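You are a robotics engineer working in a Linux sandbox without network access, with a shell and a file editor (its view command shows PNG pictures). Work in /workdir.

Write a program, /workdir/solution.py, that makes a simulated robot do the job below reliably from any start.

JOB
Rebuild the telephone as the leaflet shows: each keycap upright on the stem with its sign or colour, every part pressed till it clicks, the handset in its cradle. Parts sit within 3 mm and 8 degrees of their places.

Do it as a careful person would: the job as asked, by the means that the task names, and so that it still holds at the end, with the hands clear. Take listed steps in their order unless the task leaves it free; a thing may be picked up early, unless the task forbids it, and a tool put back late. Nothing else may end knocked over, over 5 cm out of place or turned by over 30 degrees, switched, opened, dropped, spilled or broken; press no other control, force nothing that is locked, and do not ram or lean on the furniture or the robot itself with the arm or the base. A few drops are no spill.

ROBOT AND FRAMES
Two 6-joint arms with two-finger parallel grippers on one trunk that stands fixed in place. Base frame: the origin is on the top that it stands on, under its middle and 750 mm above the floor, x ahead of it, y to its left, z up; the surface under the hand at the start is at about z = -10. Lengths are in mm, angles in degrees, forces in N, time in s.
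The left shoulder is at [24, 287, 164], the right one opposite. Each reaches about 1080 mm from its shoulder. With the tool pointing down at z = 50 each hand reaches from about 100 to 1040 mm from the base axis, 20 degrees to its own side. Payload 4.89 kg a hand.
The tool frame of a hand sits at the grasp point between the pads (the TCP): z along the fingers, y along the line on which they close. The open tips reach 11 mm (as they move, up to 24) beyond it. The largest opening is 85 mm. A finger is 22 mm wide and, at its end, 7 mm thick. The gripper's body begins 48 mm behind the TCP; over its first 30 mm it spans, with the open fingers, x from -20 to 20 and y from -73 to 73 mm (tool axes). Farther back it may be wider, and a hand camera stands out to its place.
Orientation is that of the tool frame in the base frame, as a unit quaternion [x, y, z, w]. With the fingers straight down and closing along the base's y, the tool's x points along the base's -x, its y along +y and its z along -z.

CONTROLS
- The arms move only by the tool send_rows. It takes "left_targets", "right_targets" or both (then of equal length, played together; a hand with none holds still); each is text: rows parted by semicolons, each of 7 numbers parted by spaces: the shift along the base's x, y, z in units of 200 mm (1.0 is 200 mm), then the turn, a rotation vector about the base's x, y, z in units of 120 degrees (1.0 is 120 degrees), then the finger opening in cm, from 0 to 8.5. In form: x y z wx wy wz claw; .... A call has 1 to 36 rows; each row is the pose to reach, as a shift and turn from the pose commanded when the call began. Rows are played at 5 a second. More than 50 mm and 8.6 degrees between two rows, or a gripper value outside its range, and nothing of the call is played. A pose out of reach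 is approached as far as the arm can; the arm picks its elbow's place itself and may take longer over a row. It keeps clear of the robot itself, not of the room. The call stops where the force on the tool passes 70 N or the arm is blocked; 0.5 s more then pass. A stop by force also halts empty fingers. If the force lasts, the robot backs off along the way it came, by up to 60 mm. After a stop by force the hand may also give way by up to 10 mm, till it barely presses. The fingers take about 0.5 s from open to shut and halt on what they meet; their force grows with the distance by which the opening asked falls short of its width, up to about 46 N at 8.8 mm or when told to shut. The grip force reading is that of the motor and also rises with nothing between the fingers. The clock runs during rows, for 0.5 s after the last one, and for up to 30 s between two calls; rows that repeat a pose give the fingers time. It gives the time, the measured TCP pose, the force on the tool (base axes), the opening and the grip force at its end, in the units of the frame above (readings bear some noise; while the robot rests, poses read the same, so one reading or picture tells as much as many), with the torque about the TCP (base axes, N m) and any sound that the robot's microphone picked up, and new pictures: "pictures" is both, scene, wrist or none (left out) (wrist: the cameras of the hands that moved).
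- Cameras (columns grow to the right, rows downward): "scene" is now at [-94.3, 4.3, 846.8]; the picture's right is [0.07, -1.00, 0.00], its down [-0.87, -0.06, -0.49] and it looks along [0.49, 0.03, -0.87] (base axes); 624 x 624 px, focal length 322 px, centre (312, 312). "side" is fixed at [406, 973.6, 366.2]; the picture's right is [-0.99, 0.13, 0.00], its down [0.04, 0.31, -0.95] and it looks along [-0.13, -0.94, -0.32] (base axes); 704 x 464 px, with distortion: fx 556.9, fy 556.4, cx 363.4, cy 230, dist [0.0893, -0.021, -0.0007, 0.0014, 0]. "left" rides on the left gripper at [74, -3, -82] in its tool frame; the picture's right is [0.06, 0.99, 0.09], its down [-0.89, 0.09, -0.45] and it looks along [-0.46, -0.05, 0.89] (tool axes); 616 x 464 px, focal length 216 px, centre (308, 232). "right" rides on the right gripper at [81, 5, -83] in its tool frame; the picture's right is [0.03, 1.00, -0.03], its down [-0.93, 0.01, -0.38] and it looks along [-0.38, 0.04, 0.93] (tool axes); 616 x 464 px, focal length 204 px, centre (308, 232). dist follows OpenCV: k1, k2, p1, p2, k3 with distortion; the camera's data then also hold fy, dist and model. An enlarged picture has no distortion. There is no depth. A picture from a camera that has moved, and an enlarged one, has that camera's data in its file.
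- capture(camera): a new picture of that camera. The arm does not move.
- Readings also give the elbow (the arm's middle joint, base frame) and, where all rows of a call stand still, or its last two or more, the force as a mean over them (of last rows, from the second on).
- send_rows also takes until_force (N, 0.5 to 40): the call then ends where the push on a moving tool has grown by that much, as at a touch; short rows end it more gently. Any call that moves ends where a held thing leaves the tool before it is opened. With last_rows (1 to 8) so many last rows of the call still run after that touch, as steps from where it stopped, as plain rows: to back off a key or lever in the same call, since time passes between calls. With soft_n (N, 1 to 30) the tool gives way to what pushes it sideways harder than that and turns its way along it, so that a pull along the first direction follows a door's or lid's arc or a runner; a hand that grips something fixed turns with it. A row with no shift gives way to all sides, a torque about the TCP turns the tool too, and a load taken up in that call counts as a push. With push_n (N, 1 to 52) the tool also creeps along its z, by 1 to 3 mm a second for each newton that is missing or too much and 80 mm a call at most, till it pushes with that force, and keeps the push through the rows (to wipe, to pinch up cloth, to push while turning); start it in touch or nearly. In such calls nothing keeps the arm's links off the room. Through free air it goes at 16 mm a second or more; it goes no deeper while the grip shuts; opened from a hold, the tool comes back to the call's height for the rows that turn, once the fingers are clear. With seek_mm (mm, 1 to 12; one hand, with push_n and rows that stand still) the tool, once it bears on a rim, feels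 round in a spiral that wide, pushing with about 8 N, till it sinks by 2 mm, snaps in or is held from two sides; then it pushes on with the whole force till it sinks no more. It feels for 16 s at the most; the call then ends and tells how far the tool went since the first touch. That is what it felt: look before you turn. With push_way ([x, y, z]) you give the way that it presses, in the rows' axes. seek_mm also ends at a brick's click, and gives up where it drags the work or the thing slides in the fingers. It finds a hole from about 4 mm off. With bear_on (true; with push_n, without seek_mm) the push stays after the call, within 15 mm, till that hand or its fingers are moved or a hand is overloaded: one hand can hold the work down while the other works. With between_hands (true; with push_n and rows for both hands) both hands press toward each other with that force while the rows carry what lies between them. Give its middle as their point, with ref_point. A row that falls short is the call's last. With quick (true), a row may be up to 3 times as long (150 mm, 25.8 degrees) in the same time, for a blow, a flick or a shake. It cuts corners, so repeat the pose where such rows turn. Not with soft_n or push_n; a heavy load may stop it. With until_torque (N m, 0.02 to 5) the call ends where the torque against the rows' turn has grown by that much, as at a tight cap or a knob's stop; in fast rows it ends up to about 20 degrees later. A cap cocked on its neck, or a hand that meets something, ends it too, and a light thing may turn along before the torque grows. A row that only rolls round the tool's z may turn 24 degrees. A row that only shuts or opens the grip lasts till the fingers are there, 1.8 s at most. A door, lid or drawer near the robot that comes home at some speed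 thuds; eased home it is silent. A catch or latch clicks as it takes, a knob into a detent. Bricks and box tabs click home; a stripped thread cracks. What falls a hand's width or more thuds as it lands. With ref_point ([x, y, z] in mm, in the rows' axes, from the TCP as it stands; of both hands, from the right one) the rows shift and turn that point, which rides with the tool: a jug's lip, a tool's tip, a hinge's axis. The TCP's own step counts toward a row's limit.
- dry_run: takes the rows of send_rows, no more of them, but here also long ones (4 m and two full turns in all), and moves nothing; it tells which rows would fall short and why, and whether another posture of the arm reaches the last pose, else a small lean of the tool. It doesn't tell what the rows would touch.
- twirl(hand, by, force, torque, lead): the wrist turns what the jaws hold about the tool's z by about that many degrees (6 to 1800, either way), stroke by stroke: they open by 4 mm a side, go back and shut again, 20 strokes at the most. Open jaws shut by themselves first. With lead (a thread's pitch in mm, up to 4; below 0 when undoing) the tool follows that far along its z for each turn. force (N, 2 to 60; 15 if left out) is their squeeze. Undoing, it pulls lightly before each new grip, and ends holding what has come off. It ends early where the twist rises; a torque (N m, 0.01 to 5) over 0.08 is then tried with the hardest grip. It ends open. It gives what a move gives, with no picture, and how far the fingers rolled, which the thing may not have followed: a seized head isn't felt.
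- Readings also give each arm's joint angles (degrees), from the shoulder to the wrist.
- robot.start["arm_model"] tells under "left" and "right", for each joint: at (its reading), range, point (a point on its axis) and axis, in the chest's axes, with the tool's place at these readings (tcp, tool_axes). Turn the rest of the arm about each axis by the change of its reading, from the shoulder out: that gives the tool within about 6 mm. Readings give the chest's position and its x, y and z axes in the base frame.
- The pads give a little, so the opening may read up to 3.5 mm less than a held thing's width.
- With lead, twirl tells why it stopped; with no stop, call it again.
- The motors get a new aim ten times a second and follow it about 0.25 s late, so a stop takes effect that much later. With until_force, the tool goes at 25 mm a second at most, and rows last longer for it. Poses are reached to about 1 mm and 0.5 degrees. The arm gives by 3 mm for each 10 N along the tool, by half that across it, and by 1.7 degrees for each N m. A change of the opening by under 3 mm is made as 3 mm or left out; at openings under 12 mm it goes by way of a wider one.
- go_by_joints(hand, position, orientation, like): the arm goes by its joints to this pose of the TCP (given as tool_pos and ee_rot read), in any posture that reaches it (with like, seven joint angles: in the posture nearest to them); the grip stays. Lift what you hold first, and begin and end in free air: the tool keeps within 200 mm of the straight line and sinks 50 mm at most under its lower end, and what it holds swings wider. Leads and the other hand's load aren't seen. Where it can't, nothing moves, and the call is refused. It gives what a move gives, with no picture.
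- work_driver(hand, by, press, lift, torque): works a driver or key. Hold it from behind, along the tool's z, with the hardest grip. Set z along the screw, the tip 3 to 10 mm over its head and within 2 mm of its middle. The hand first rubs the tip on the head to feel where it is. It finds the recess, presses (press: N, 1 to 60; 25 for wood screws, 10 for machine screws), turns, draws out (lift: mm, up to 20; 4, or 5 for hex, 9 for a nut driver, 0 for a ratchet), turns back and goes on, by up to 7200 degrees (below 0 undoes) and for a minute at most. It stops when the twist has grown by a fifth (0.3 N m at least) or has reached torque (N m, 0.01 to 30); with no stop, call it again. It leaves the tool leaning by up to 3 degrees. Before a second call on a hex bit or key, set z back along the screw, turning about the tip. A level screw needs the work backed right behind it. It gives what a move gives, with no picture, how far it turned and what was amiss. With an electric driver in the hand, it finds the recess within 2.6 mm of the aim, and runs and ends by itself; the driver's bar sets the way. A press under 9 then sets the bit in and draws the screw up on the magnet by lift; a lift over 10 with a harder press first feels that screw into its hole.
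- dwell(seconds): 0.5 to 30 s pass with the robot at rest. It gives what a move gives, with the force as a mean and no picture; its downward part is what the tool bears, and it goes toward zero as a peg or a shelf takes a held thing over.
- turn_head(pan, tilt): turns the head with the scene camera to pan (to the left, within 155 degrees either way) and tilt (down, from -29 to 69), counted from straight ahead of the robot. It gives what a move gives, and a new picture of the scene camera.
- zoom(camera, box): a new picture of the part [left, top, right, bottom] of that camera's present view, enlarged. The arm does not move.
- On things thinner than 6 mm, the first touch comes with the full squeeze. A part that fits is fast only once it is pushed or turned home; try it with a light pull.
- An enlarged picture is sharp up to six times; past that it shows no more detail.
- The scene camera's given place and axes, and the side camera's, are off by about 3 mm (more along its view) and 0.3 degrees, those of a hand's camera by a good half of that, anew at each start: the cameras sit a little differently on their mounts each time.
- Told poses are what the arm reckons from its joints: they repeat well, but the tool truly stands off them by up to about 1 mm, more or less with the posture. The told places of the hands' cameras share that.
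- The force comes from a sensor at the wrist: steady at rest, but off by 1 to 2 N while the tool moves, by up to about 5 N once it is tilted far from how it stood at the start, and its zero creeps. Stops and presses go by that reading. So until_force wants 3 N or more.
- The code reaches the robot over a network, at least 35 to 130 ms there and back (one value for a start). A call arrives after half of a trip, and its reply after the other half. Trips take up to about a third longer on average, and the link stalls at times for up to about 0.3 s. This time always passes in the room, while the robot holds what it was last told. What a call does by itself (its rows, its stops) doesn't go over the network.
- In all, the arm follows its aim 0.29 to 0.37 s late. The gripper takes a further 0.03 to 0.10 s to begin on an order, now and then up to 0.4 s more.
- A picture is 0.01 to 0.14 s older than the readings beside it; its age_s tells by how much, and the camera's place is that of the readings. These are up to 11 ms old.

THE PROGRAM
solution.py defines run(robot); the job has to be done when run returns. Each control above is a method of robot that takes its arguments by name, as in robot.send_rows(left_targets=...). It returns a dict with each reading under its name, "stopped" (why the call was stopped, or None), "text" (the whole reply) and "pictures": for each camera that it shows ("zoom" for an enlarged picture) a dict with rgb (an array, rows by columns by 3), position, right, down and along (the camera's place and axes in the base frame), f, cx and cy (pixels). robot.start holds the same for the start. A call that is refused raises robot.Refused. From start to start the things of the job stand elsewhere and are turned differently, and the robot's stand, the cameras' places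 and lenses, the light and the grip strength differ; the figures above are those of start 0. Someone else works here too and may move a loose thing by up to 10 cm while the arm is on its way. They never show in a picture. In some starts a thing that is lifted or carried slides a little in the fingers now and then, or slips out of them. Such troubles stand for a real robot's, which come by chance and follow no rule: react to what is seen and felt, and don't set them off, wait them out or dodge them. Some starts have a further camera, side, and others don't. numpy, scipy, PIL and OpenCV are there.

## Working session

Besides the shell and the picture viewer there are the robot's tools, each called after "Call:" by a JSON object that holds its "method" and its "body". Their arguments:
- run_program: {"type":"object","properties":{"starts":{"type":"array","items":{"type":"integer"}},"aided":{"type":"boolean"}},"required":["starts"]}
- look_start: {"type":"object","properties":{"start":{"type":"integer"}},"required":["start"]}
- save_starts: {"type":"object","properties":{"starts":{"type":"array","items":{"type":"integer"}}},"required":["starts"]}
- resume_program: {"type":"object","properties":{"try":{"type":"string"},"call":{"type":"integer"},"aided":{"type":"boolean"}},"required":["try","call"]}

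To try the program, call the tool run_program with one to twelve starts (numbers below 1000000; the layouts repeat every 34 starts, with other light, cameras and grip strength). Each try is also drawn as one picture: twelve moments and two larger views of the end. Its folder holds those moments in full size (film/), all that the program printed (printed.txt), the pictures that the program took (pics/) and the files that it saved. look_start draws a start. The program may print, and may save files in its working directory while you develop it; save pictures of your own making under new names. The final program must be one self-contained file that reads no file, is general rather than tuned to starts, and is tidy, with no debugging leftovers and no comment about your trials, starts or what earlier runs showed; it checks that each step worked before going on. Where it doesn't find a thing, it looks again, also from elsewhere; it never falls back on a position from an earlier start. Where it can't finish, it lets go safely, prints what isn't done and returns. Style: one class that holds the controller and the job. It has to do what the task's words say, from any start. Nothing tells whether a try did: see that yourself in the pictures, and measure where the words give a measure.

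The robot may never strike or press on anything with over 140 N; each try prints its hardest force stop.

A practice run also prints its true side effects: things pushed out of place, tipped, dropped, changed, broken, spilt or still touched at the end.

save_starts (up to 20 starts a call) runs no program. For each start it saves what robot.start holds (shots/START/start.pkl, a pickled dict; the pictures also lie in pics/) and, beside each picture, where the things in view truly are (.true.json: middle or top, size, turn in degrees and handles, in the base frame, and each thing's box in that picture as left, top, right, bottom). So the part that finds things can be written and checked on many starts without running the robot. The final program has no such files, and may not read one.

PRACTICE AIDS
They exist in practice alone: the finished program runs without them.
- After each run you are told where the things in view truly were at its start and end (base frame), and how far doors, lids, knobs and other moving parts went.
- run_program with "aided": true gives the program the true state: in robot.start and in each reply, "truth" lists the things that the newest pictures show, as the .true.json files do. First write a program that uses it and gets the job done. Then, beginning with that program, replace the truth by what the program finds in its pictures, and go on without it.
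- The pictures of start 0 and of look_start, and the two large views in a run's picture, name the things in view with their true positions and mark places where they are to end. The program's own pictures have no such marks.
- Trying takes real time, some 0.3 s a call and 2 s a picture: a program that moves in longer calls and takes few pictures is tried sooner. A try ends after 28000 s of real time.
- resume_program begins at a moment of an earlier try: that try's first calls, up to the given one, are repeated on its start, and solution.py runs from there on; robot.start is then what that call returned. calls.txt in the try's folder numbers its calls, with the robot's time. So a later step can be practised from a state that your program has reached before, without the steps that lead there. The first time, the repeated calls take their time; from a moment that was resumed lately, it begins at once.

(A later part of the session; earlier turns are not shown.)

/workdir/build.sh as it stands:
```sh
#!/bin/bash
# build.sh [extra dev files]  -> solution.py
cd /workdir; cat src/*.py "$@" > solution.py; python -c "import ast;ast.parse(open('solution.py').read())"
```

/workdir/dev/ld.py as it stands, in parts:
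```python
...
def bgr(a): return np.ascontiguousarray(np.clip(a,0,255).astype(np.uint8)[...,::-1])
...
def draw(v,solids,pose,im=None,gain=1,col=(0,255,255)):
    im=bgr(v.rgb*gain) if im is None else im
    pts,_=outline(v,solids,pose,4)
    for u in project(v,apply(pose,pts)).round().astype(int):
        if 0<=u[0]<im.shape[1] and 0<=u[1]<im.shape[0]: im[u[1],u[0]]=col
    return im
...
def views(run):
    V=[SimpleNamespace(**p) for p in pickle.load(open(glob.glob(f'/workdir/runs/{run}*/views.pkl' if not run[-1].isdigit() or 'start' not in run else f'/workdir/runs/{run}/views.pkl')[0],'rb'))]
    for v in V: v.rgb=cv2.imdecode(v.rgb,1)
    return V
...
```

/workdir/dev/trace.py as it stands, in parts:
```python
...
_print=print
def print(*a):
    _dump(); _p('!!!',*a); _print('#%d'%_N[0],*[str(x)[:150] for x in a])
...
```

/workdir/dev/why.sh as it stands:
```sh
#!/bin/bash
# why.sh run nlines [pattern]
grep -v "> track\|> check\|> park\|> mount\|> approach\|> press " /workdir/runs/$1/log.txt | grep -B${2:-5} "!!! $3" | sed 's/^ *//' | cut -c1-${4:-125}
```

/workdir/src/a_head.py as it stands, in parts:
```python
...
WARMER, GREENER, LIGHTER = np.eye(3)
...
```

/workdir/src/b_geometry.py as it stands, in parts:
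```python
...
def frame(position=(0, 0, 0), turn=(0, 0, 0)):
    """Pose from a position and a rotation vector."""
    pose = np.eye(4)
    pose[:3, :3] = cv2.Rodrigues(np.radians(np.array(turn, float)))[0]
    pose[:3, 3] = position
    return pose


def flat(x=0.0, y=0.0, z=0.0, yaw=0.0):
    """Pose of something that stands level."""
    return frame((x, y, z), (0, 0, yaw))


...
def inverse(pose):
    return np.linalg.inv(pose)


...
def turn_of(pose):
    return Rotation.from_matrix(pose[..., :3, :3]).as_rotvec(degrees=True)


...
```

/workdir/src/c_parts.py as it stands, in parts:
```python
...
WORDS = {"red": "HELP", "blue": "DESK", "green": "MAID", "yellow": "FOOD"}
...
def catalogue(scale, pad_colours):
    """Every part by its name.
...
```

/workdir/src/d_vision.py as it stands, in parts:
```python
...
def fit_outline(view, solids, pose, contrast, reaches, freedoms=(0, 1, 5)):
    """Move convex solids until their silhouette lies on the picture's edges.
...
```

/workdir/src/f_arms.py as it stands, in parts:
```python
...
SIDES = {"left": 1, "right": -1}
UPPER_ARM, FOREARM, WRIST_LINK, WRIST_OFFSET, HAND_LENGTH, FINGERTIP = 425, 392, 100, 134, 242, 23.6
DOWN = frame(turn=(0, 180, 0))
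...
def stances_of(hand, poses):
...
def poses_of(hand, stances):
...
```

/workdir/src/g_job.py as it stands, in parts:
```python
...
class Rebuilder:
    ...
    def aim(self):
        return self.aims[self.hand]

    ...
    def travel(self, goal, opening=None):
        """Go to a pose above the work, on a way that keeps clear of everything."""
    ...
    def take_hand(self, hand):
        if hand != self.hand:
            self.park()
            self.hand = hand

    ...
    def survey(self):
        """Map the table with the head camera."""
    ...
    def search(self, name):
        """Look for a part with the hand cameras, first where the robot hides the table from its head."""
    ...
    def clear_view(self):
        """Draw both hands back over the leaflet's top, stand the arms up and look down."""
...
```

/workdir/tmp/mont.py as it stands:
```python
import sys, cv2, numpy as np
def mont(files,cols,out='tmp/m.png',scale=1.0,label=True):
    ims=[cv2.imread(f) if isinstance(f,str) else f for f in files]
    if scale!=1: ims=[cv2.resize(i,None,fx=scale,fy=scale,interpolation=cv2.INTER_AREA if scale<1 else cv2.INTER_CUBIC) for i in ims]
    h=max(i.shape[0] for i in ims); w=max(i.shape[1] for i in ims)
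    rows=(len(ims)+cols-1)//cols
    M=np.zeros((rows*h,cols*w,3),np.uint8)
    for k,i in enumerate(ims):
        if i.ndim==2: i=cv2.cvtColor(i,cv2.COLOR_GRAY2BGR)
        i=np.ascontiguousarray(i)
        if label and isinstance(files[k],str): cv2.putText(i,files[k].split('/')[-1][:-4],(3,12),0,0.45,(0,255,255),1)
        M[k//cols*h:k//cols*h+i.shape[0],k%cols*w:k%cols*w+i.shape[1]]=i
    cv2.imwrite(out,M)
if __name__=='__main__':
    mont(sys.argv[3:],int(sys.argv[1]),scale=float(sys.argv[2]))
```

Call:
{"method": "run_program", "body": {"starts": [0,3,5,2], "aided": true}}

```text
start 0: the program ran to its end; ended at 237 s after 177 calls; force stops 0; side effects: none; picture: runs/015_start0/film.png
truly, at the start (base frame, mm): telephone base middle [316.0, 115.0, 10.0], turned -87.0 degrees; washed handset middle [453.0, 411.0, 7.0], turned -177.0 degrees; one keycap middle [259.0, 357.0, -3.0], turned 57.0 degrees; two keycap middle [171.0, 416.0, -3.0], turned -175.0 degrees; three keycap middle [411.0, -35.0, -3.0], turned -83.0 degrees; four keycap middle [196.0, 345.0, -3.0], turned 63.0 degrees; five keycap middle [179.0, 114.0, -3.0], turned -23.0 degrees; six keycap middle [467.0, -46.0, -3.0], turned -5.0 degrees; seven keycap middle [279.0, -202.0, -3.0], turned 145.0 degrees; eight keycap middle [138.0, 22.0, -3.0], turned -39.0 degrees; nine keycap middle [284.0, 315.0, -3.0], turned -89.0 degrees; star keycap middle [151.0, 288.0, -3.0], turned 52.0 degrees; zero keycap middle [267.0, -29.0, -3.0], turned -37.0 degrees; hash keycap middle [330.0, 447.0, -3.0], turned 140.0 degrees; help keycap middle [224.0, -44.0, -3.0], turned -146.0 degrees; reception keycap middle [96.0, 242.0, -3.0], turned -123.0 degrees
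truly, at the end (base frame, mm): telephone base middle [316.0, 116.0, 10.0], turned -87.0 degrees; washed handset middle [453.0, 411.0, 7.0], turned -177.0 degrees; one keycap middle [315.0, 111.0, 29.0], turned -87.0 degrees; two keycap middle [171.0, 416.0, -3.0], turned -175.0 degrees; three keycap middle [318.0, 47.0, 29.0], turned -87.0 degrees; four keycap middle [289.0, 109.0, 29.0], turned -86.0 degrees; five keycap middle [291.0, 77.0, 29.0], turned -88.0 degrees; six keycap middle [292.0, 46.0, 29.0], turned -87.0 degrees; seven keycap middle [279.0, -202.0, -3.0], turned 145.0 degrees; eight keycap middle [138.0, 22.0, -3.0], turned -39.0 degrees; nine keycap middle [284.0, 315.0, -3.0], turned -89.0 degrees; star keycap middle [151.0, 288.0, -3.0], turned 52.0 degrees; zero keycap middle [267.0, -29.0, -3.0], turned -37.0 degrees; hash keycap middle [330.0, 447.0, -3.0], turned 140.0 degrees; help keycap middle [374.0, 124.0, 29.0], turned -87.0 degrees; reception keycap middle [375.0, 96.0, 29.0], turned -88.0 degrees
#172 2: the arm fell short
#173 2: the arm fell short
#174 2: the arm fell short
#175 2: the arm fell short
#176 2: the arm fell short
seated 9 t=237 real=209 cpu=13

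start 3: the program ran to its end; ended at 560 s after 417 calls; force stops 0; side effects: none; picture: runs/015_start3/film.png
truly, at the start (base frame, mm): telephone base middle [322.0, 10.0, 15.0], turned -95.0 degrees; washed handset middle [233.0, 432.0, 12.0], turned -65.0 degrees; one keycap middle [281.0, -230.0, 2.0], turned -86.0 degrees; two keycap middle [454.0, -244.0, 2.0], turned -18.0 degrees; three keycap middle [328.0, 150.0, 2.0], turned -174.0 degrees; four keycap middle [231.0, -127.0, 2.0], turned 85.0 degrees; five keycap middle [306.0, -157.0, 2.0], turned 20.0 degrees; six keycap middle [269.0, 164.0, 2.0], turned -162.0 degrees; seven keycap middle [113.0, -94.0, 2.0], turned -118.0 degrees; eight keycap middle [392.0, 293.0, 2.0], turned 47.0 degrees; nine keycap middle [174.0, -124.0, 2.0], turned 62.0 degrees; star keycap middle [127.0, 78.0, 2.0], turned -20.0 degrees; zero keycap middle [311.0, 203.0, 2.0], turned 47.0 degrees; hash keycap middle [227.0, 302.0, 2.0], turned -86.0 degrees; help keycap middle [149.0, 246.0, 2.0], turned -42.0 degrees; reception keycap middle [135.0, -46.0, 2.0], turned -111.0 degrees
truly, at the end (base frame, mm): telephone base middle [322.0, -20.0, 15.0], turned -82.0 degrees; washed handset middle [312.0, 47.0, 43.0], turned -82.0 degrees; one keycap middle [321.0, -25.0, 33.0], turned -82.0 degrees; two keycap middle [325.0, -55.0, 33.0], turned -82.0 degrees; three keycap middle [329.0, -86.0, 33.0], turned -83.0 degrees; four keycap middle [297.0, -28.0, 33.0], turned -82.0 degrees; five keycap middle [301.0, -59.0, 33.0], turned -83.0 degrees; six keycap middle [305.0, -89.0, 33.0], turned -82.0 degrees; seven keycap middle [273.0, -32.0, 33.0], turned -82.0 degrees; eight keycap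 middle [277.0, -62.0, 33.0], turned -82.0 degrees; nine keycap middle [281.0, -92.0, 33.0], turned -82.0 degrees; star keycap middle [249.0, -35.0, 33.0], turned -83.0 degrees; zero keycap middle [253.0, -65.0, 33.0], turned -82.0 degrees; hash keycap middle [257.0, -95.0, 33.0], turned -82.0 degrees; help keycap middle [377.0, -8.0, 33.0], turned -82.0 degrees; reception keycap middle [380.0, -35.0, 33.0], turned -82.0 degrees
#312 knob: it does not slip onto its seat
#344 hook cap: it does not slip onto its seat
#373 handset: the telephone is not where it was
#375 handset: the arm fell short
#377 handset: the arm fell short
seated 20 t=560 real=471 cpu=28

start 5: the program ran to its end; ended at 523 s after 617 calls; force stops 0; side effects: none; picture: runs/015_start5/film.png
truly, at the start (base frame, mm): telephone base middle [285.0, 81.0, 14.0], turned -103.0 degrees; washed handset middle [421.0, 350.0, 11.0], turned -10.0 degrees; one keycap middle [32.0, -156.0, 1.0], turned 167.0 degrees; two keycap middle [285.0, 434.0, 1.0], turned -4.0 degrees; three keycap middle [400.0, 528.0, 1.0], turned 89.0 degrees; four keycap middle [19.0, -77.0, 1.0], turned 130.0 degrees; five keycap middle [190.0, -164.0, 1.0], turned -40.0 degrees; six keycap middle [369.0, -127.0, 1.0], turned -177.0 degrees; seven keycap middle [319.0, -75.0, 1.0], turned -134.0 degrees; eight keycap middle [120.0, 40.0, 1.0], turned -17.0 degrees; nine keycap middle [243.0, 361.0, 1.0], turned 13.0 degrees; star keycap middle [156.0, -60.0, 1.0], turned -73.0 degrees; zero keycap middle [246.0, 244.0, 1.0], turned -100.0 degrees; hash keycap middle [252.0, 295.0, 1.0], turned -40.0 degrees; help keycap middle [243.0, -190.0, 1.0], turned -159.0 degrees; reception keycap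 middle [323.0, 269.0, 1.0], turned -39.0 degrees
truly, at the end (base frame, mm): telephone base middle [285.0, 81.0, 14.0], turned -103.0 degrees; washed handset middle [421.0, 350.0, 11.0], turned -10.0 degrees; one keycap middle [32.0, -156.0, 1.0], turned 167.0 degrees; two keycap middle [285.0, 434.0, 1.0], turned -4.0 degrees; three keycap middle [400.0, 528.0, 1.0], turned 89.0 degrees; four keycap middle [19.0, -77.0, 1.0], turned 130.0 degrees; five keycap middle [190.0, -164.0, 1.0], turned -40.0 degrees; six keycap middle [369.0, -127.0, 1.0], turned -177.0 degrees; seven keycap middle [319.0, -75.0, 1.0], turned -134.0 degrees; eight keycap middle [120.0, 40.0, 1.0], turned -17.0 degrees; nine keycap middle [243.0, 361.0, 1.0], turned 13.0 degrees; star keycap middle [156.0, -60.0, 1.0], turned -73.0 degrees; zero keycap middle [246.0, 244.0, 1.0], turned -100.0 degrees; hash keycap middle [252.0, 295.0, 1.0], turned -40.0 degrees; help keycap middle [340.0, 73.0, 32.0], turned -103.0 degrees; reception keycap middle [334.0, 47.0, 32.0], turned -103.0 degrees
#176 FOOD: it is nowhere to be seen
#286 FOOD: it is nowhere to be seen
#396 FOOD: it is nowhere to be seen
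#506 FOOD: it is nowhere to be seen
#616 FOOD: it is nowhere to be seen
seated 3 t=523 real=540 cpu=95

start 2: the program ran to its end; ended at 614 s after 499 calls; force stops 0; side effects: none; picture: runs/015_start2/film.png
truly, at the start (base frame, mm): telephone base middle [303.0, 148.0, 15.0], turned -92.0 degrees; washed handset middle [264.0, 585.0, 12.0], turned 135.0 degrees; one keycap middle [322.0, 383.0, 2.0], turned -46.0 degrees; two keycap middle [435.0, -100.0, 2.0], turned 133.0 degrees; three keycap middle [122.0, 116.0, 2.0], turned -45.0 degrees; four keycap middle [199.0, -111.0, 2.0], turned -64.0 degrees; five keycap middle [110.0, 285.0, 2.0], turned -55.0 degrees; six keycap middle [152.0, 339.0, 2.0], turned -111.0 degrees; seven keycap middle [305.0, -65.0, 2.0], turned -98.0 degrees; eight keycap middle [67.0, 159.0, 2.0], turned 158.0 degrees; nine keycap middle [196.0, 426.0, 2.0], turned 82.0 degrees; star keycap middle [34.0, -97.0, 2.0], turned -63.0 degrees; zero keycap middle [266.0, 396.0, 2.0], turned 119.0 degrees; hash keycap middle [436.0, -322.0, 2.0], turned 104.0 degrees; help keycap middle [318.0, 448.0, 2.0], turned 15.0 degrees; reception keycap middle [424.0, 290.0, 2.0], turned -86.0 degrees
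truly, at the end (base frame, mm): telephone base middle [305.0, 152.0, 15.0], turned -92.0 degrees; washed handset middle [307.0, 220.0, 42.0], turned 87.0 degrees; one keycap middle [303.0, 148.0, 32.0], turned -92.0 degrees; two keycap middle [301.0, 118.0, 32.0], turned -92.0 degrees; three keycap middle [300.0, 88.0, 32.0], turned -93.0 degrees; four keycap middle [279.0, 149.0, 32.0], turned -92.0 degrees; five keycap middle [278.0, 119.0, 32.0], turned -93.0 degrees; six keycap middle [276.0, 89.0, 32.0], turned -91.0 degrees; seven keycap middle [255.0, 150.0, 32.0], turned -93.0 degrees; eight keycap middle [254.0, 120.0, 32.0], turned -92.0 degrees; nine keycap middle [253.0, 90.0, 32.0], turned -92.0 degrees; star keycap middle [231.0, 151.0, 32.0], turned -92.0 degrees; zero keycap middle [230.0, 121.0, 32.0], turned -92.0 degrees; hash keycap middle [229.0, 91.0, 32.0], turned -92.0 degrees; help keycap middle [359.0, 155.0, 32.0], turned -92.0 degrees; reception keycap middle [358.0, 129.0, 32.0], turned -92.0 degrees
#64 MAID: it has slid in the fingers
#89 FOOD: the fingers did not close on it squarely
#307 9: it has slid in the fingers
#435 hook cap: it is not where it was
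seated 20 t=614 real=544 cpu=44
```

```bash
cd /workdir && sed -i 's/grep -v "> track/grep -v " pic \\|> seen\\|> track/' dev/why.sh && dev/why.sh 015_start3 6 '' 170| head -42; echo; dev/why.sh 015_start0 1 '' 230 | grep -v '!!!\|--' | sed 's/{.*can.://'
```

```text
< seen_grip (0.3 0.0 28.2|-30.0) d0.0
fit_outline (317.3 -23.8 27.1|-95.1) d(0.0 1.7 0.0|0.0) 1.00
#309 t=418.0 r n=3 [405.0, -31.7, 88.9] F [0.3, -0.3, 0.1] w 17.3   
#310 t=419.8 r n=5 [404.8, -31.7, 60.4] F [-2.4, -1.5, 8.3] w 17.3   
#311 t=421.1 r n=3 [404.8, -31.7, 60.4] F [-5.8, -4.5, 26.6] w 17.3   
#312 t=422.1 r n=1 [404.7, -31.7, 60.3] F [-0.1, 0.0, 0.9] w 17.3   
!!! knob: it does not slip onto its seat
--
fit_outline (316.1 -23.8 27.1|-95.1) d(-0.2 -0.8 0.0|0.0) 1.00
#340 t=462.7 r n=3 [327.6, 79.8, 88.4] F [0.6, -0.3, 0.1] w 15.2   
#341 t=464.4 r n=5 [327.7, 79.8, 61.0] F [-1.1, -1.6, 10.1] w 15.2   
#342 t=465.7 r n=3 [327.9, 80.3, 61.0] F [-1.0, -1.5, 23.9] w 15.2   
#343 t=466.6 r n=1 [327.9, 80.6, 60.8] F [-1.6, -2.9, 29.0] w 15.2   
#344 t=467.6 r n=1 [327.7, 80.2, 60.9] F [1.1, 0.8, 2.8] w 15.2   
!!! hook cap: it does not slip onto its seat
--
#371 t=507.6 r n=3 [235.2, 432.0, 99.9] F [3.5, -2.2, -6.1] w 30.8   
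< pick held (0.0 -0.0 40.6|-90.0)
> insert
#372 t=510.7 r n=11 [278.5, 84.2, 101.9] F [-0.2, 4.1, 0.3] w 30.4   
< seen_grip (0.0 -0.0 40.6|-90.0) d0.0
fit_outline (320.1 -19.8 27.1|-99.4) d(-4.6 2.7 0.0|-4.3) 0.10
!!! handset: the telephone is not where it was
> set_down
#374 t=512.6 r n=5 [290.5, 179.8, 100.5] F [0.5, 0.1, -0.3] w 30.4   
#375 t=514.1 r n=4 [290.3, 180.3, 54.4] F [2.5, -0.3, 9.5] w 30.4   
!!! handset: the arm fell short
#376 t=515.2 r n=2 [290.1, 180.2, 85.5] F [0.5, 0.1, -0.4] w 30.4   
> set_down
#377 t=517.1 r n=5 [379.7, 179.5, 97.5] F [0.6, 0.2, -0.8] w 30.4   
!!! handset: the arm fell short

#172 t=226.8 r n=5 [179.8, 406.7, 81.7] F [0.2, -0.8, 0.0] w 25.5    "row 3 (row 3: the arm would meet the robot's body; short by 11.0 mm and 4.0 degrees)"}
#173 t=227.8 r n=4 [180.3, 406.6, 82.1] F [-0.3, -0.6, 0.2] w 25.5    "row 1 (row 1: the arm would meet the robot's body; short by 4.0 mm and 7.0 degrees)"}
#174 t=228.9 r n=3 [180.2, 406.6, 82.1] F [0.2, -0.8, -0.2] w 25.5    "row 1 (row 1: the arm would meet the robot's body; short by 10.0 mm and 4.0 degrees)"}
#175 t=229.9 r n=4 [180.2, 406.6, 82.1] F [-0.1, -0.5, 0.0] w 25.5    "row 1 (row 1: the arm would meet the robot's body; short by 4.0 mm and 8.0 degrees)"}
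#176 t=231.3 r n=5 [180.2, 407.9, 82.3] F [-0.2, 0.1, -0.2] w 30.9    "row 1 (row 1: the arm would meet the robot's body; short by 1.0 mm and 3.0 degrees)"}
```

View /workdir/runs/015_start3/film.png

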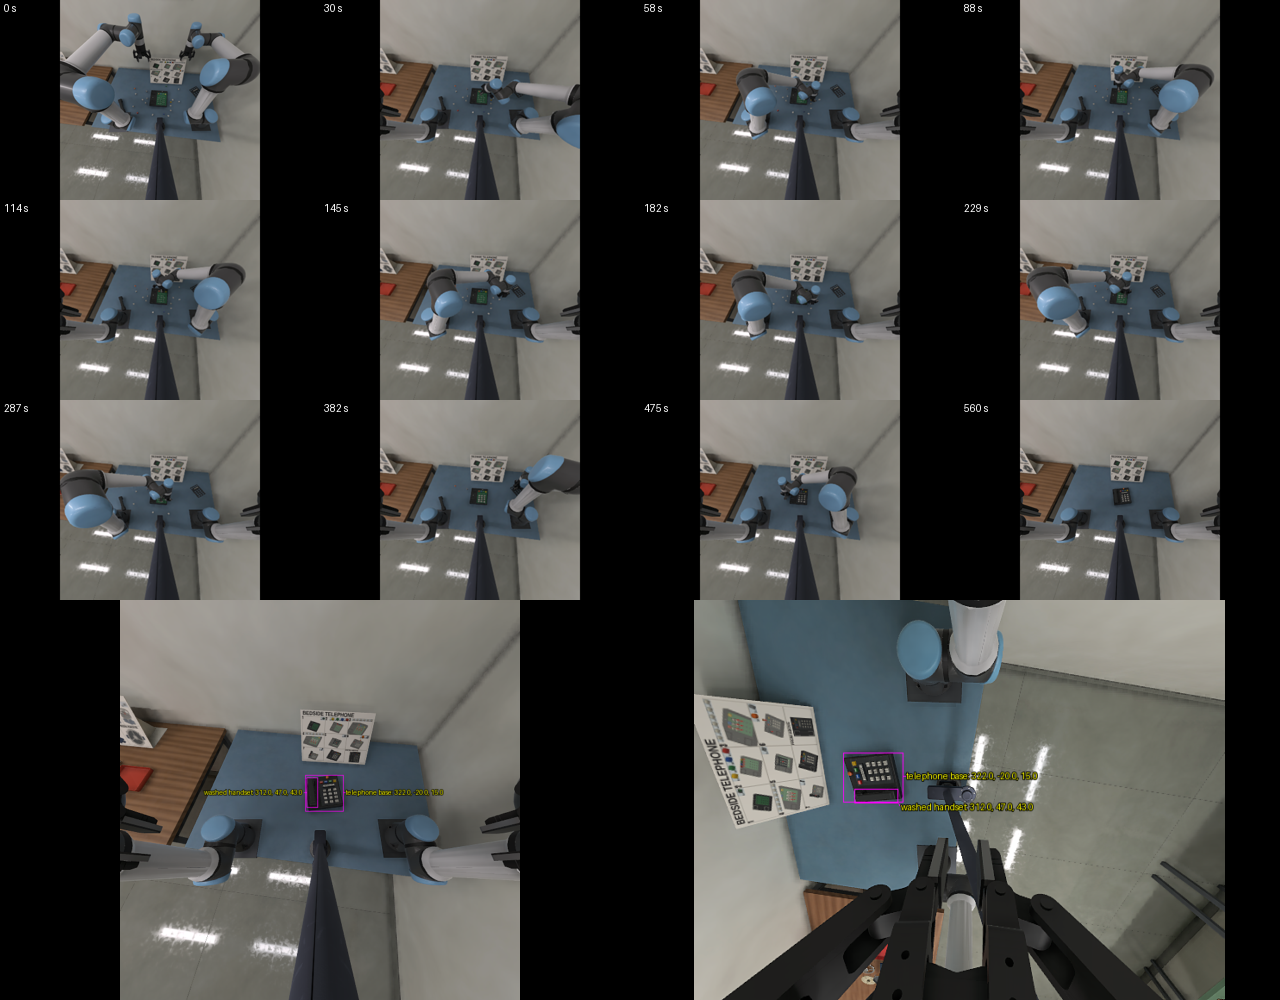

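```bash
cd /workdir && grep -A12 "> mount handset" runs/015_start3/log.txt | grep -v "pic\|> " | head -7| cut -c1-120;  tail -12 runs/015_start2/log.txt | grep "#" | grep -v pic| cut -c1-100; python - <<'E'
exec(open('/workdir/dev/ld.py').read())
g=lambda v:bgr(255*(v.rgb/255.)**0.55)
V=views('015_start3'); W=views('015_start2'); U=views('015_start5')
at=lambda V,n:[v for v in V if v.n==n][0]
h=[v for v in V if 360<v.n<373]
mont([g(h[-1]),g(at(V,373)),g(V[-2]),g(V[-1]),g(at(W,64)),g(at(W,307)),g(at(W,435)),g(W[-1])],4,scale=0.6)
E
ls runs/015_start5/pics | head -3; ls runs/015_start5/pics | wc -l; du -sh runs
```

```text
      #367 t=502.7 r n=12 [233.1, 431.0, 99.9] F [1.0, 0.0, 0.6] w 43.1   
      fit_outline (233.8 432.4 -3.5|114.2) d(1.1 -1.0 0.0|-0.6) 0.67
  < approach right w 30.6 lean -0 cost 5.1 direct True
      #369 t=504.8 r n=6 [233.7, 432.3, 37.0] F [0.3, 0.5, 1.0] w 43.1   
      #370 t=506.3 r n=2 [233.8, 432.4, 37.1] F [0.8, 0.5, 2.6] w 30.4   
  < seen_grip (0.0 -0.0 40.6|-90.0) d0.0
      #371 t=507.6 r n=3 [235.2, 432.0, 99.9] F [3.5, -2.2, -6.1] w 30.8   
      #491 t=601.6 l n=4 [307.6, 219.8, 99.6] F [0.6, -1.0, 0.4] w 29.6   
      #492 t=603.3 l n=5 [307.7, 219.7, 67.9] F [0.2, -1.1, 0.8] w 29.6   
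      #493 t=604.8 l n=4 [308.5, 219.6, 65.6] F [-2.1, 0.1, 22.4] w 29.6   
      #494 t=605.7 l n=1 [308.6, 219.5, 65.5] F [-3.0, 0.5, 26.4] w 29.6   
      #495 t=606.6 l n=1 [307.5, 219.6, 65.6] F [0.9, -0.5, 1.6] w 29.6   
      #496 t=607.9 l n=2 [307.5, 219.7, 65.6] F [0.5, -0.8, 1.3] w 34.0   
      #497 t=609.0 l n=2 [306.9, 219.5, 111.5] F [0.4, -1.1, 0.8] w 34.0   
      #499 t=613.6 l n=19 [-73.9, 174.5, 705.3] F [0.5, -0.3, 1.0] w 19.9   
000_left.json
000_left.png
000_right.json
1014
1.8G	runs
```

View /workdir/tmp/m.png

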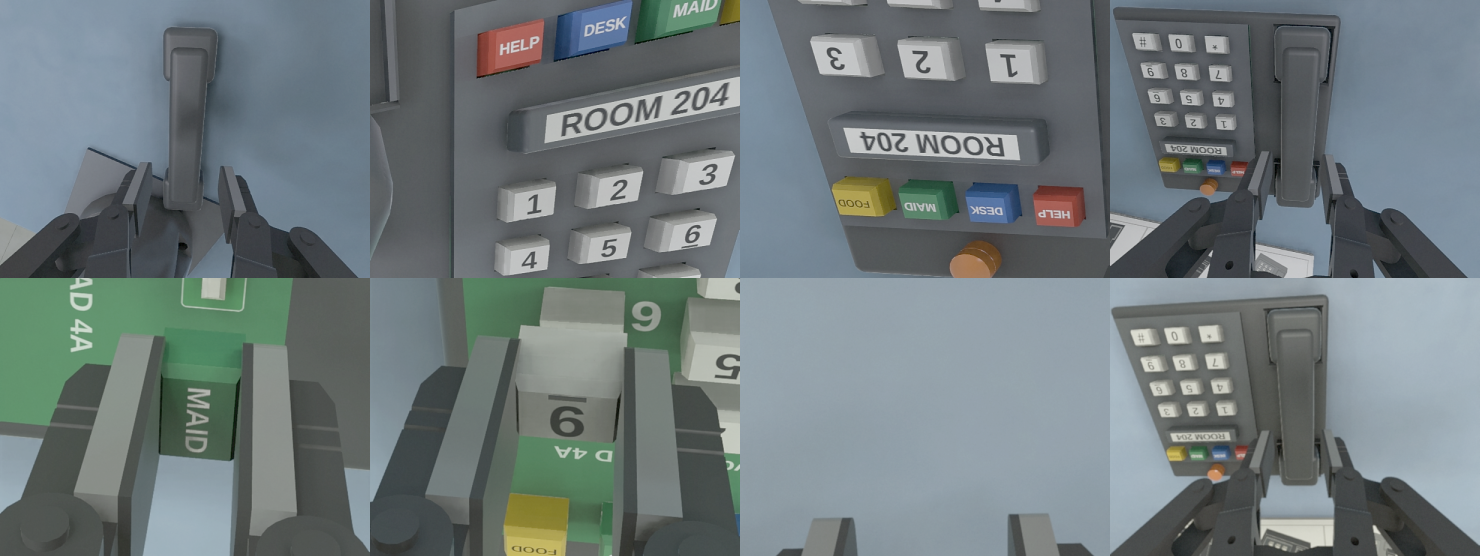

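```bash
cd /workdir && cat > dev/probe.py <<'E'

def _main(b):
    import re
    b.clear_view(); b.survey()
    for hand in ('right','left'):
      b.take_hand(hand); sd=-SIDES[hand]
      home=poses_of(hand,np.array([[50*sd,600,200,0,0,0.]]))[0]
      b.travel(home,0)
      def probe(P,w):
        s0=stances_of(hand,b.aim)[0]; st=stances_of(hand,P)
        way=list(poses_of(hand,np.linspace(s0,st[0],5)[1:4]))+list(P)
        rows=[[*(p[:3,3]-b.aim[:3,3])/200,*turn_of(p@inverse(b.aim))/120,w/10] for p in way]
        t=b.robot.dry_run(**{hand+'_targets':';'.join(' '.join('%.5f'%x for x in row) for row in rows)})['text']
        m=re.search(r'\(row (\d+): ([^;]*); short by ([\d.]+)',t)
        return (int(m[1])-4-float(m[3])/3,m[2][-4:]) if m else (32,'free')
      for z in (140,120,100,80,60,40,20,0):
        line_=[]
        for az in (-135,-120,-105,-90,-75,-60,-45,-30,-15,0,15):
            g=frame(turn=(0,0,az*sd))@frame(turn=(0,40 if az<-20 else 30,0))@DOWN@flat(z=-FINGERTIP); a=np.radians(az*sd)
            P=np.array([flat(60+r*np.cos(a),420*sd+r*np.sin(a),z)@g for r in 160-3.*np.arange(32)])
            k,why=probe(P,0); line_.append('%3d%s'%(160-3*k,why[0]))
        _print('%3d'%z,*line_)
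E
./build.sh dev/trace.py dev/probe.py
```

```text
(no output)
```

Call:
{"method": "run_program", "body": {"starts": [0], "aided": true}}

```text
start 0: the program ran to its end; ended at 41 s after 202 calls; force stops 0; side effects: none; picture: runs/016_start0/film.png
truly, at the start (base frame, mm): telephone base middle [316.0, 115.0, 10.0], turned -87.0 degrees; washed handset middle [453.0, 411.0, 7.0], turned -177.0 degrees; one keycap middle [259.0, 357.0, -3.0], turned 57.0 degrees; two keycap middle [171.0, 416.0, -3.0], turned -175.0 degrees; three keycap middle [411.0, -35.0, -3.0], turned -83.0 degrees; four keycap middle [196.0, 345.0, -3.0], turned 63.0 degrees; five keycap middle [179.0, 114.0, -3.0], turned -23.0 degrees; six keycap middle [467.0, -46.0, -3.0], turned -5.0 degrees; seven keycap middle [279.0, -202.0, -3.0], turned 145.0 degrees; eight keycap middle [138.0, 22.0, -3.0], turned -39.0 degrees; nine keycap middle [284.0, 315.0, -3.0], turned -89.0 degrees; star keycap middle [151.0, 288.0, -3.0], turned 52.0 degrees; zero keycap middle [267.0, -29.0, -3.0], turned -37.0 degrees; hash keycap middle [330.0, 447.0, -3.0], turned 140.0 degrees; help keycap middle [224.0, -44.0, -3.0], turned -146.0 degrees; reception keycap middle [96.0, 242.0, -3.0], turned -123.0 degrees
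truly, at the end (base frame, mm): telephone base middle [316.0, 115.0, 10.0], turned -87.0 degrees; washed handset middle [453.0, 411.0, 7.0], turned -177.0 degrees; one keycap middle [259.0, 357.0, -3.0], turned 57.0 degrees; two keycap middle [171.0, 416.0, -3.0], turned -175.0 degrees; three keycap middle [411.0, -35.0, -3.0], turned -83.0 degrees; four keycap middle [196.0, 345.0, -3.0], turned 63.0 degrees; five keycap middle [179.0, 114.0, -3.0], turned -23.0 degrees; six keycap middle [467.0, -46.0, -3.0], turned -5.0 degrees; seven keycap middle [279.0, -202.0, -3.0], turned 145.0 degrees; eight keycap middle [138.0, 22.0, -3.0], turned -39.0 degrees; nine keycap middle [284.0, 315.0, -3.0], turned -89.0 degrees; star keycap middle [151.0, 288.0, -3.0], turned 52.0 degrees; zero keycap middle [267.0, -29.0, -3.0], turned -37.0 degrees; hash keycap middle [330.0, 447.0, -3.0], turned 140.0 degrees; help keycap middle [224.0, -44.0, -3.0], turned -146.0 degrees; reception keycap middle [96.0, 242.0, -3.0], turned -123.0 degrees
140 175b 188b 173b  93   91   90   89   88   88   87  241d
120 179b 189b 174b  90   88   87   86   85   84   83  237d
100 182b 190b 175b  82   80   79   77   76   75   74  232d
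 80 187b 191b 176b 156b  91b  97b  96b  88b  76   76  228d
 60 190b 192b 178b 164b 106b 112b 112b 104b 105b 112b 223d
 40 195b 193b 179b 170b 106b 112b 112b 104b 105b 112b 220d
 20 198b 168b 181b 176b 102b 108b 107b 100b 101  108b 217d
  0 202b 171b 261b 181b  85b  91b  90b  83b  99   98  215d
140 175b 188b 173b  93   92   90   89   88   88   88  243d
120 179b 189b 174b  90   88   87   86   85   85   84  237d
100 183b 190b 175b  81   80   79   77   76   76   75  232d
 80 188b 191b 177b 157b  91b  98b  98b  90b  84b  92b 228d
 60 191b 192b 178b 164b 106b 113b 112b 105b 106b 113b 223d
 40 195b 193b 179b 170b 106b 113b 112b 105b 106b 113b 221d
 20 198b 168b 181b 176b 101b 108b 107b 100b 101  108b 218d
  0 202b 171b 262b 182b  85   91b  90b  83b  99   98  215d
seated 0 t=37 real=65 cpu=5
```

```bash
cd /workdir && rm -rf runs/01[1-6]*/pics; for r in 3 2; do awk '/> mount (knob|hook)/{p=1} /> mount handset/{p=0} p' runs/015_start$r/log.txt | grep -A1 "> press \|> mount\|> track" | grep -v "> press\|--\|> approach\|pic\|> track" | cut -c1-100; awk '/> mount (knob|hook)/{p=1} /> mount handset/{p=0} p' runs/015_start$r/log.txt | grep -A2 "> track" | grep fit_; done; python - <<'E'
exec(open('/workdir/dev/ld.py').read())
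ims=[]
for r in ('015_start3','015_start2'):
    V=views(r)
    for i,v in enumerate(V):
        P=catalogue(v.scale,list(WORDS))
        if v.tag=='seated' and v.seated[-1] in('knob','hook cap'):
            p=P[v.seated[-1]]; po=v.phone@p.seats[0]
            q,s=fit_outline(v,p.solids,po,WARMER if p.name=='knob' else LIGHTER,(3,1.5,0.8),(0,1)); print(p.name,(inverse(v.tool)@q)[:3,3]-(inverse(v.tool)@po)[:3,3],s)
            ims.append(draw(v,p.solids,po,im=bgr(255*(v.rgb/255.)**0.6))[72:392,148:468])
mont(ims,4)
E
```

```text
  > mount knob
      #311 t=421.1 r n=3 [404.8, -31.7, 60.4] F [-5.8, -4.5, 26.6] w 17.3   
  > mount knob
      #328 t=447.7 r n=4 [403.9, -31.6, 55.2] F [-6.3, -3.6, 22.6] w 17.3 snap  
  > mount hook cap
      #342 t=465.7 r n=3 [327.9, 80.3, 61.0] F [-1.0, -1.5, 23.9] w 15.2   
  > mount hook cap
      #361 t=494.6 r n=4 [327.7, 79.8, 56.0] F [-5.0, -4.2, 22.7] w 15.2   
      fit_outline (317.3 -23.8 27.1|-95.1) d(0.0 1.7 0.0|0.0) 1.00
      fit_outline (316.9 -24.1 27.1|-95.1) d(0.3 -0.4 0.0|0.0) 0.90
      fit_outline (316.1 -23.8 27.1|-95.1) d(-0.2 -0.8 0.0|0.0) 1.00
      fit_outline (317.0 -24.2 27.1|-95.1) d(0.3 0.9 0.0|0.0) 1.00
  > mount hook cap
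  > mount hook cap
      #464 t=557.8 r n=4 [307.7, 219.4, 53.2] F [-2.9, -5.8, 18.7] w 14.8 snap  
  > mount knob
      #478 t=577.6 r n=4 [391.9, 115.6, 53.8] F [-1.8, -4.0, 20.6] w 16.7 snap  
      fit_outline (301.2 118.1 25.3|-92.5) d(-0.2 0.4 0.0|0.0) 1.00
      fit_outline (302.6 118.3 25.3|-92.5) d(-0.3 1.4 0.0|0.0) 1.00
knob [-0.02  0.08 -0.  ] 0.8068181818181818
hook cap [-0.29 -0.07  0.  ] 0.7281553398058253
hook cap [-0.03 -0.2   0.  ] 0.7766990291262136
knob [-0.07  0.01  0.02] 1.0
```

View /workdir/tmp/m.png

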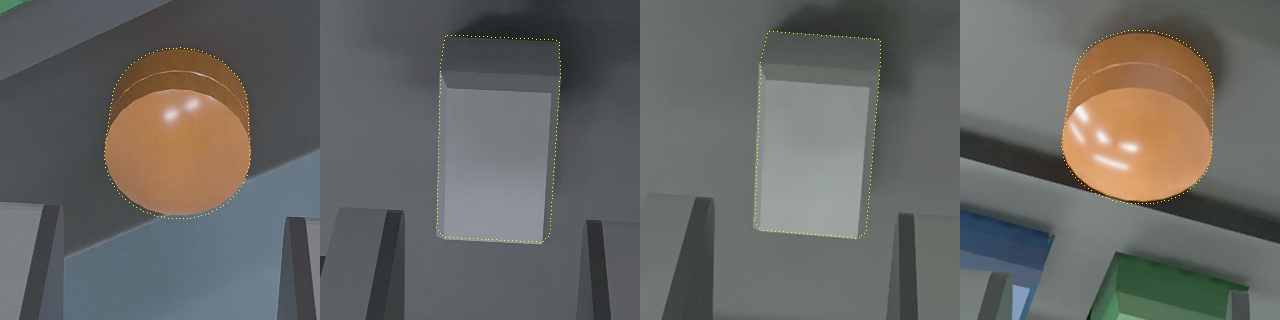

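```bash
cd /workdir && grep -A100 -m1 "> search" runs/015_start5/log.txt | grep "n=\|via" | cut -c7-70 | head -14; python - <<'E'
exec(open('/workdir/dev/ld.py').read())
V=views('015_start5'); S=[v for v in V if v.n<177 and v.tag in('search','park') and v.n>80]
ims=[]
for k in range(0,len(S),6):
    im=np.vstack([np.hstack([v.rgb for v in S[k+j:k+j+3]]) for j in (0,3)]); ims.append(bgr(255*(im/255.)**0.7))
mont(ims[:9],3,scale=0.26)
E
```

```text
route via 1
#86 t=125.1 l n=23 [79.8, 53.4, 138.4] F [1.3, -0.5, 0.0] w 31.7
route via 1
#93 t=133.9 l n=17 [203.6, -518.0, 137.7] F [0.3, -0.4, 0.1] w 3
route via 1
#100 t=143.3 l n=34 [258.4, 501.1, 113.7] F [0.6, -0.2, 2.6] w 3
#107 t=148.7 l n=15 [47.3, 127.8, 138.3] F [0.0, 0.4, 1.0] w 31.
route via 1
#114 t=153.5 l n=9 [63.8, -89.8, 138.3] F [-0.1, 0.4, 2.6] w 31.
#121 t=157.8 l n=10 [266.8, -373.5, 138.1] F [-0.6, 0.2, 1.7] w 
#128 t=161.3 l n=8 [198.3, -142.5, 145.7] F [0.5, -0.6, 0.0] w 3
#135 t=165.7 l n=8 [151.9, 62.1, 113.2] F [1.8, -1.3, 0.3] w 31.
#142 t=170.7 l n=9 [194.1, 306.2, 112.6] F [1.3, -0.8, 1.1] w 31
#149 t=177.1 l n=19 [440.0, -347.0, 138.4] F [-0.1, -0.2, -0.2] 
```

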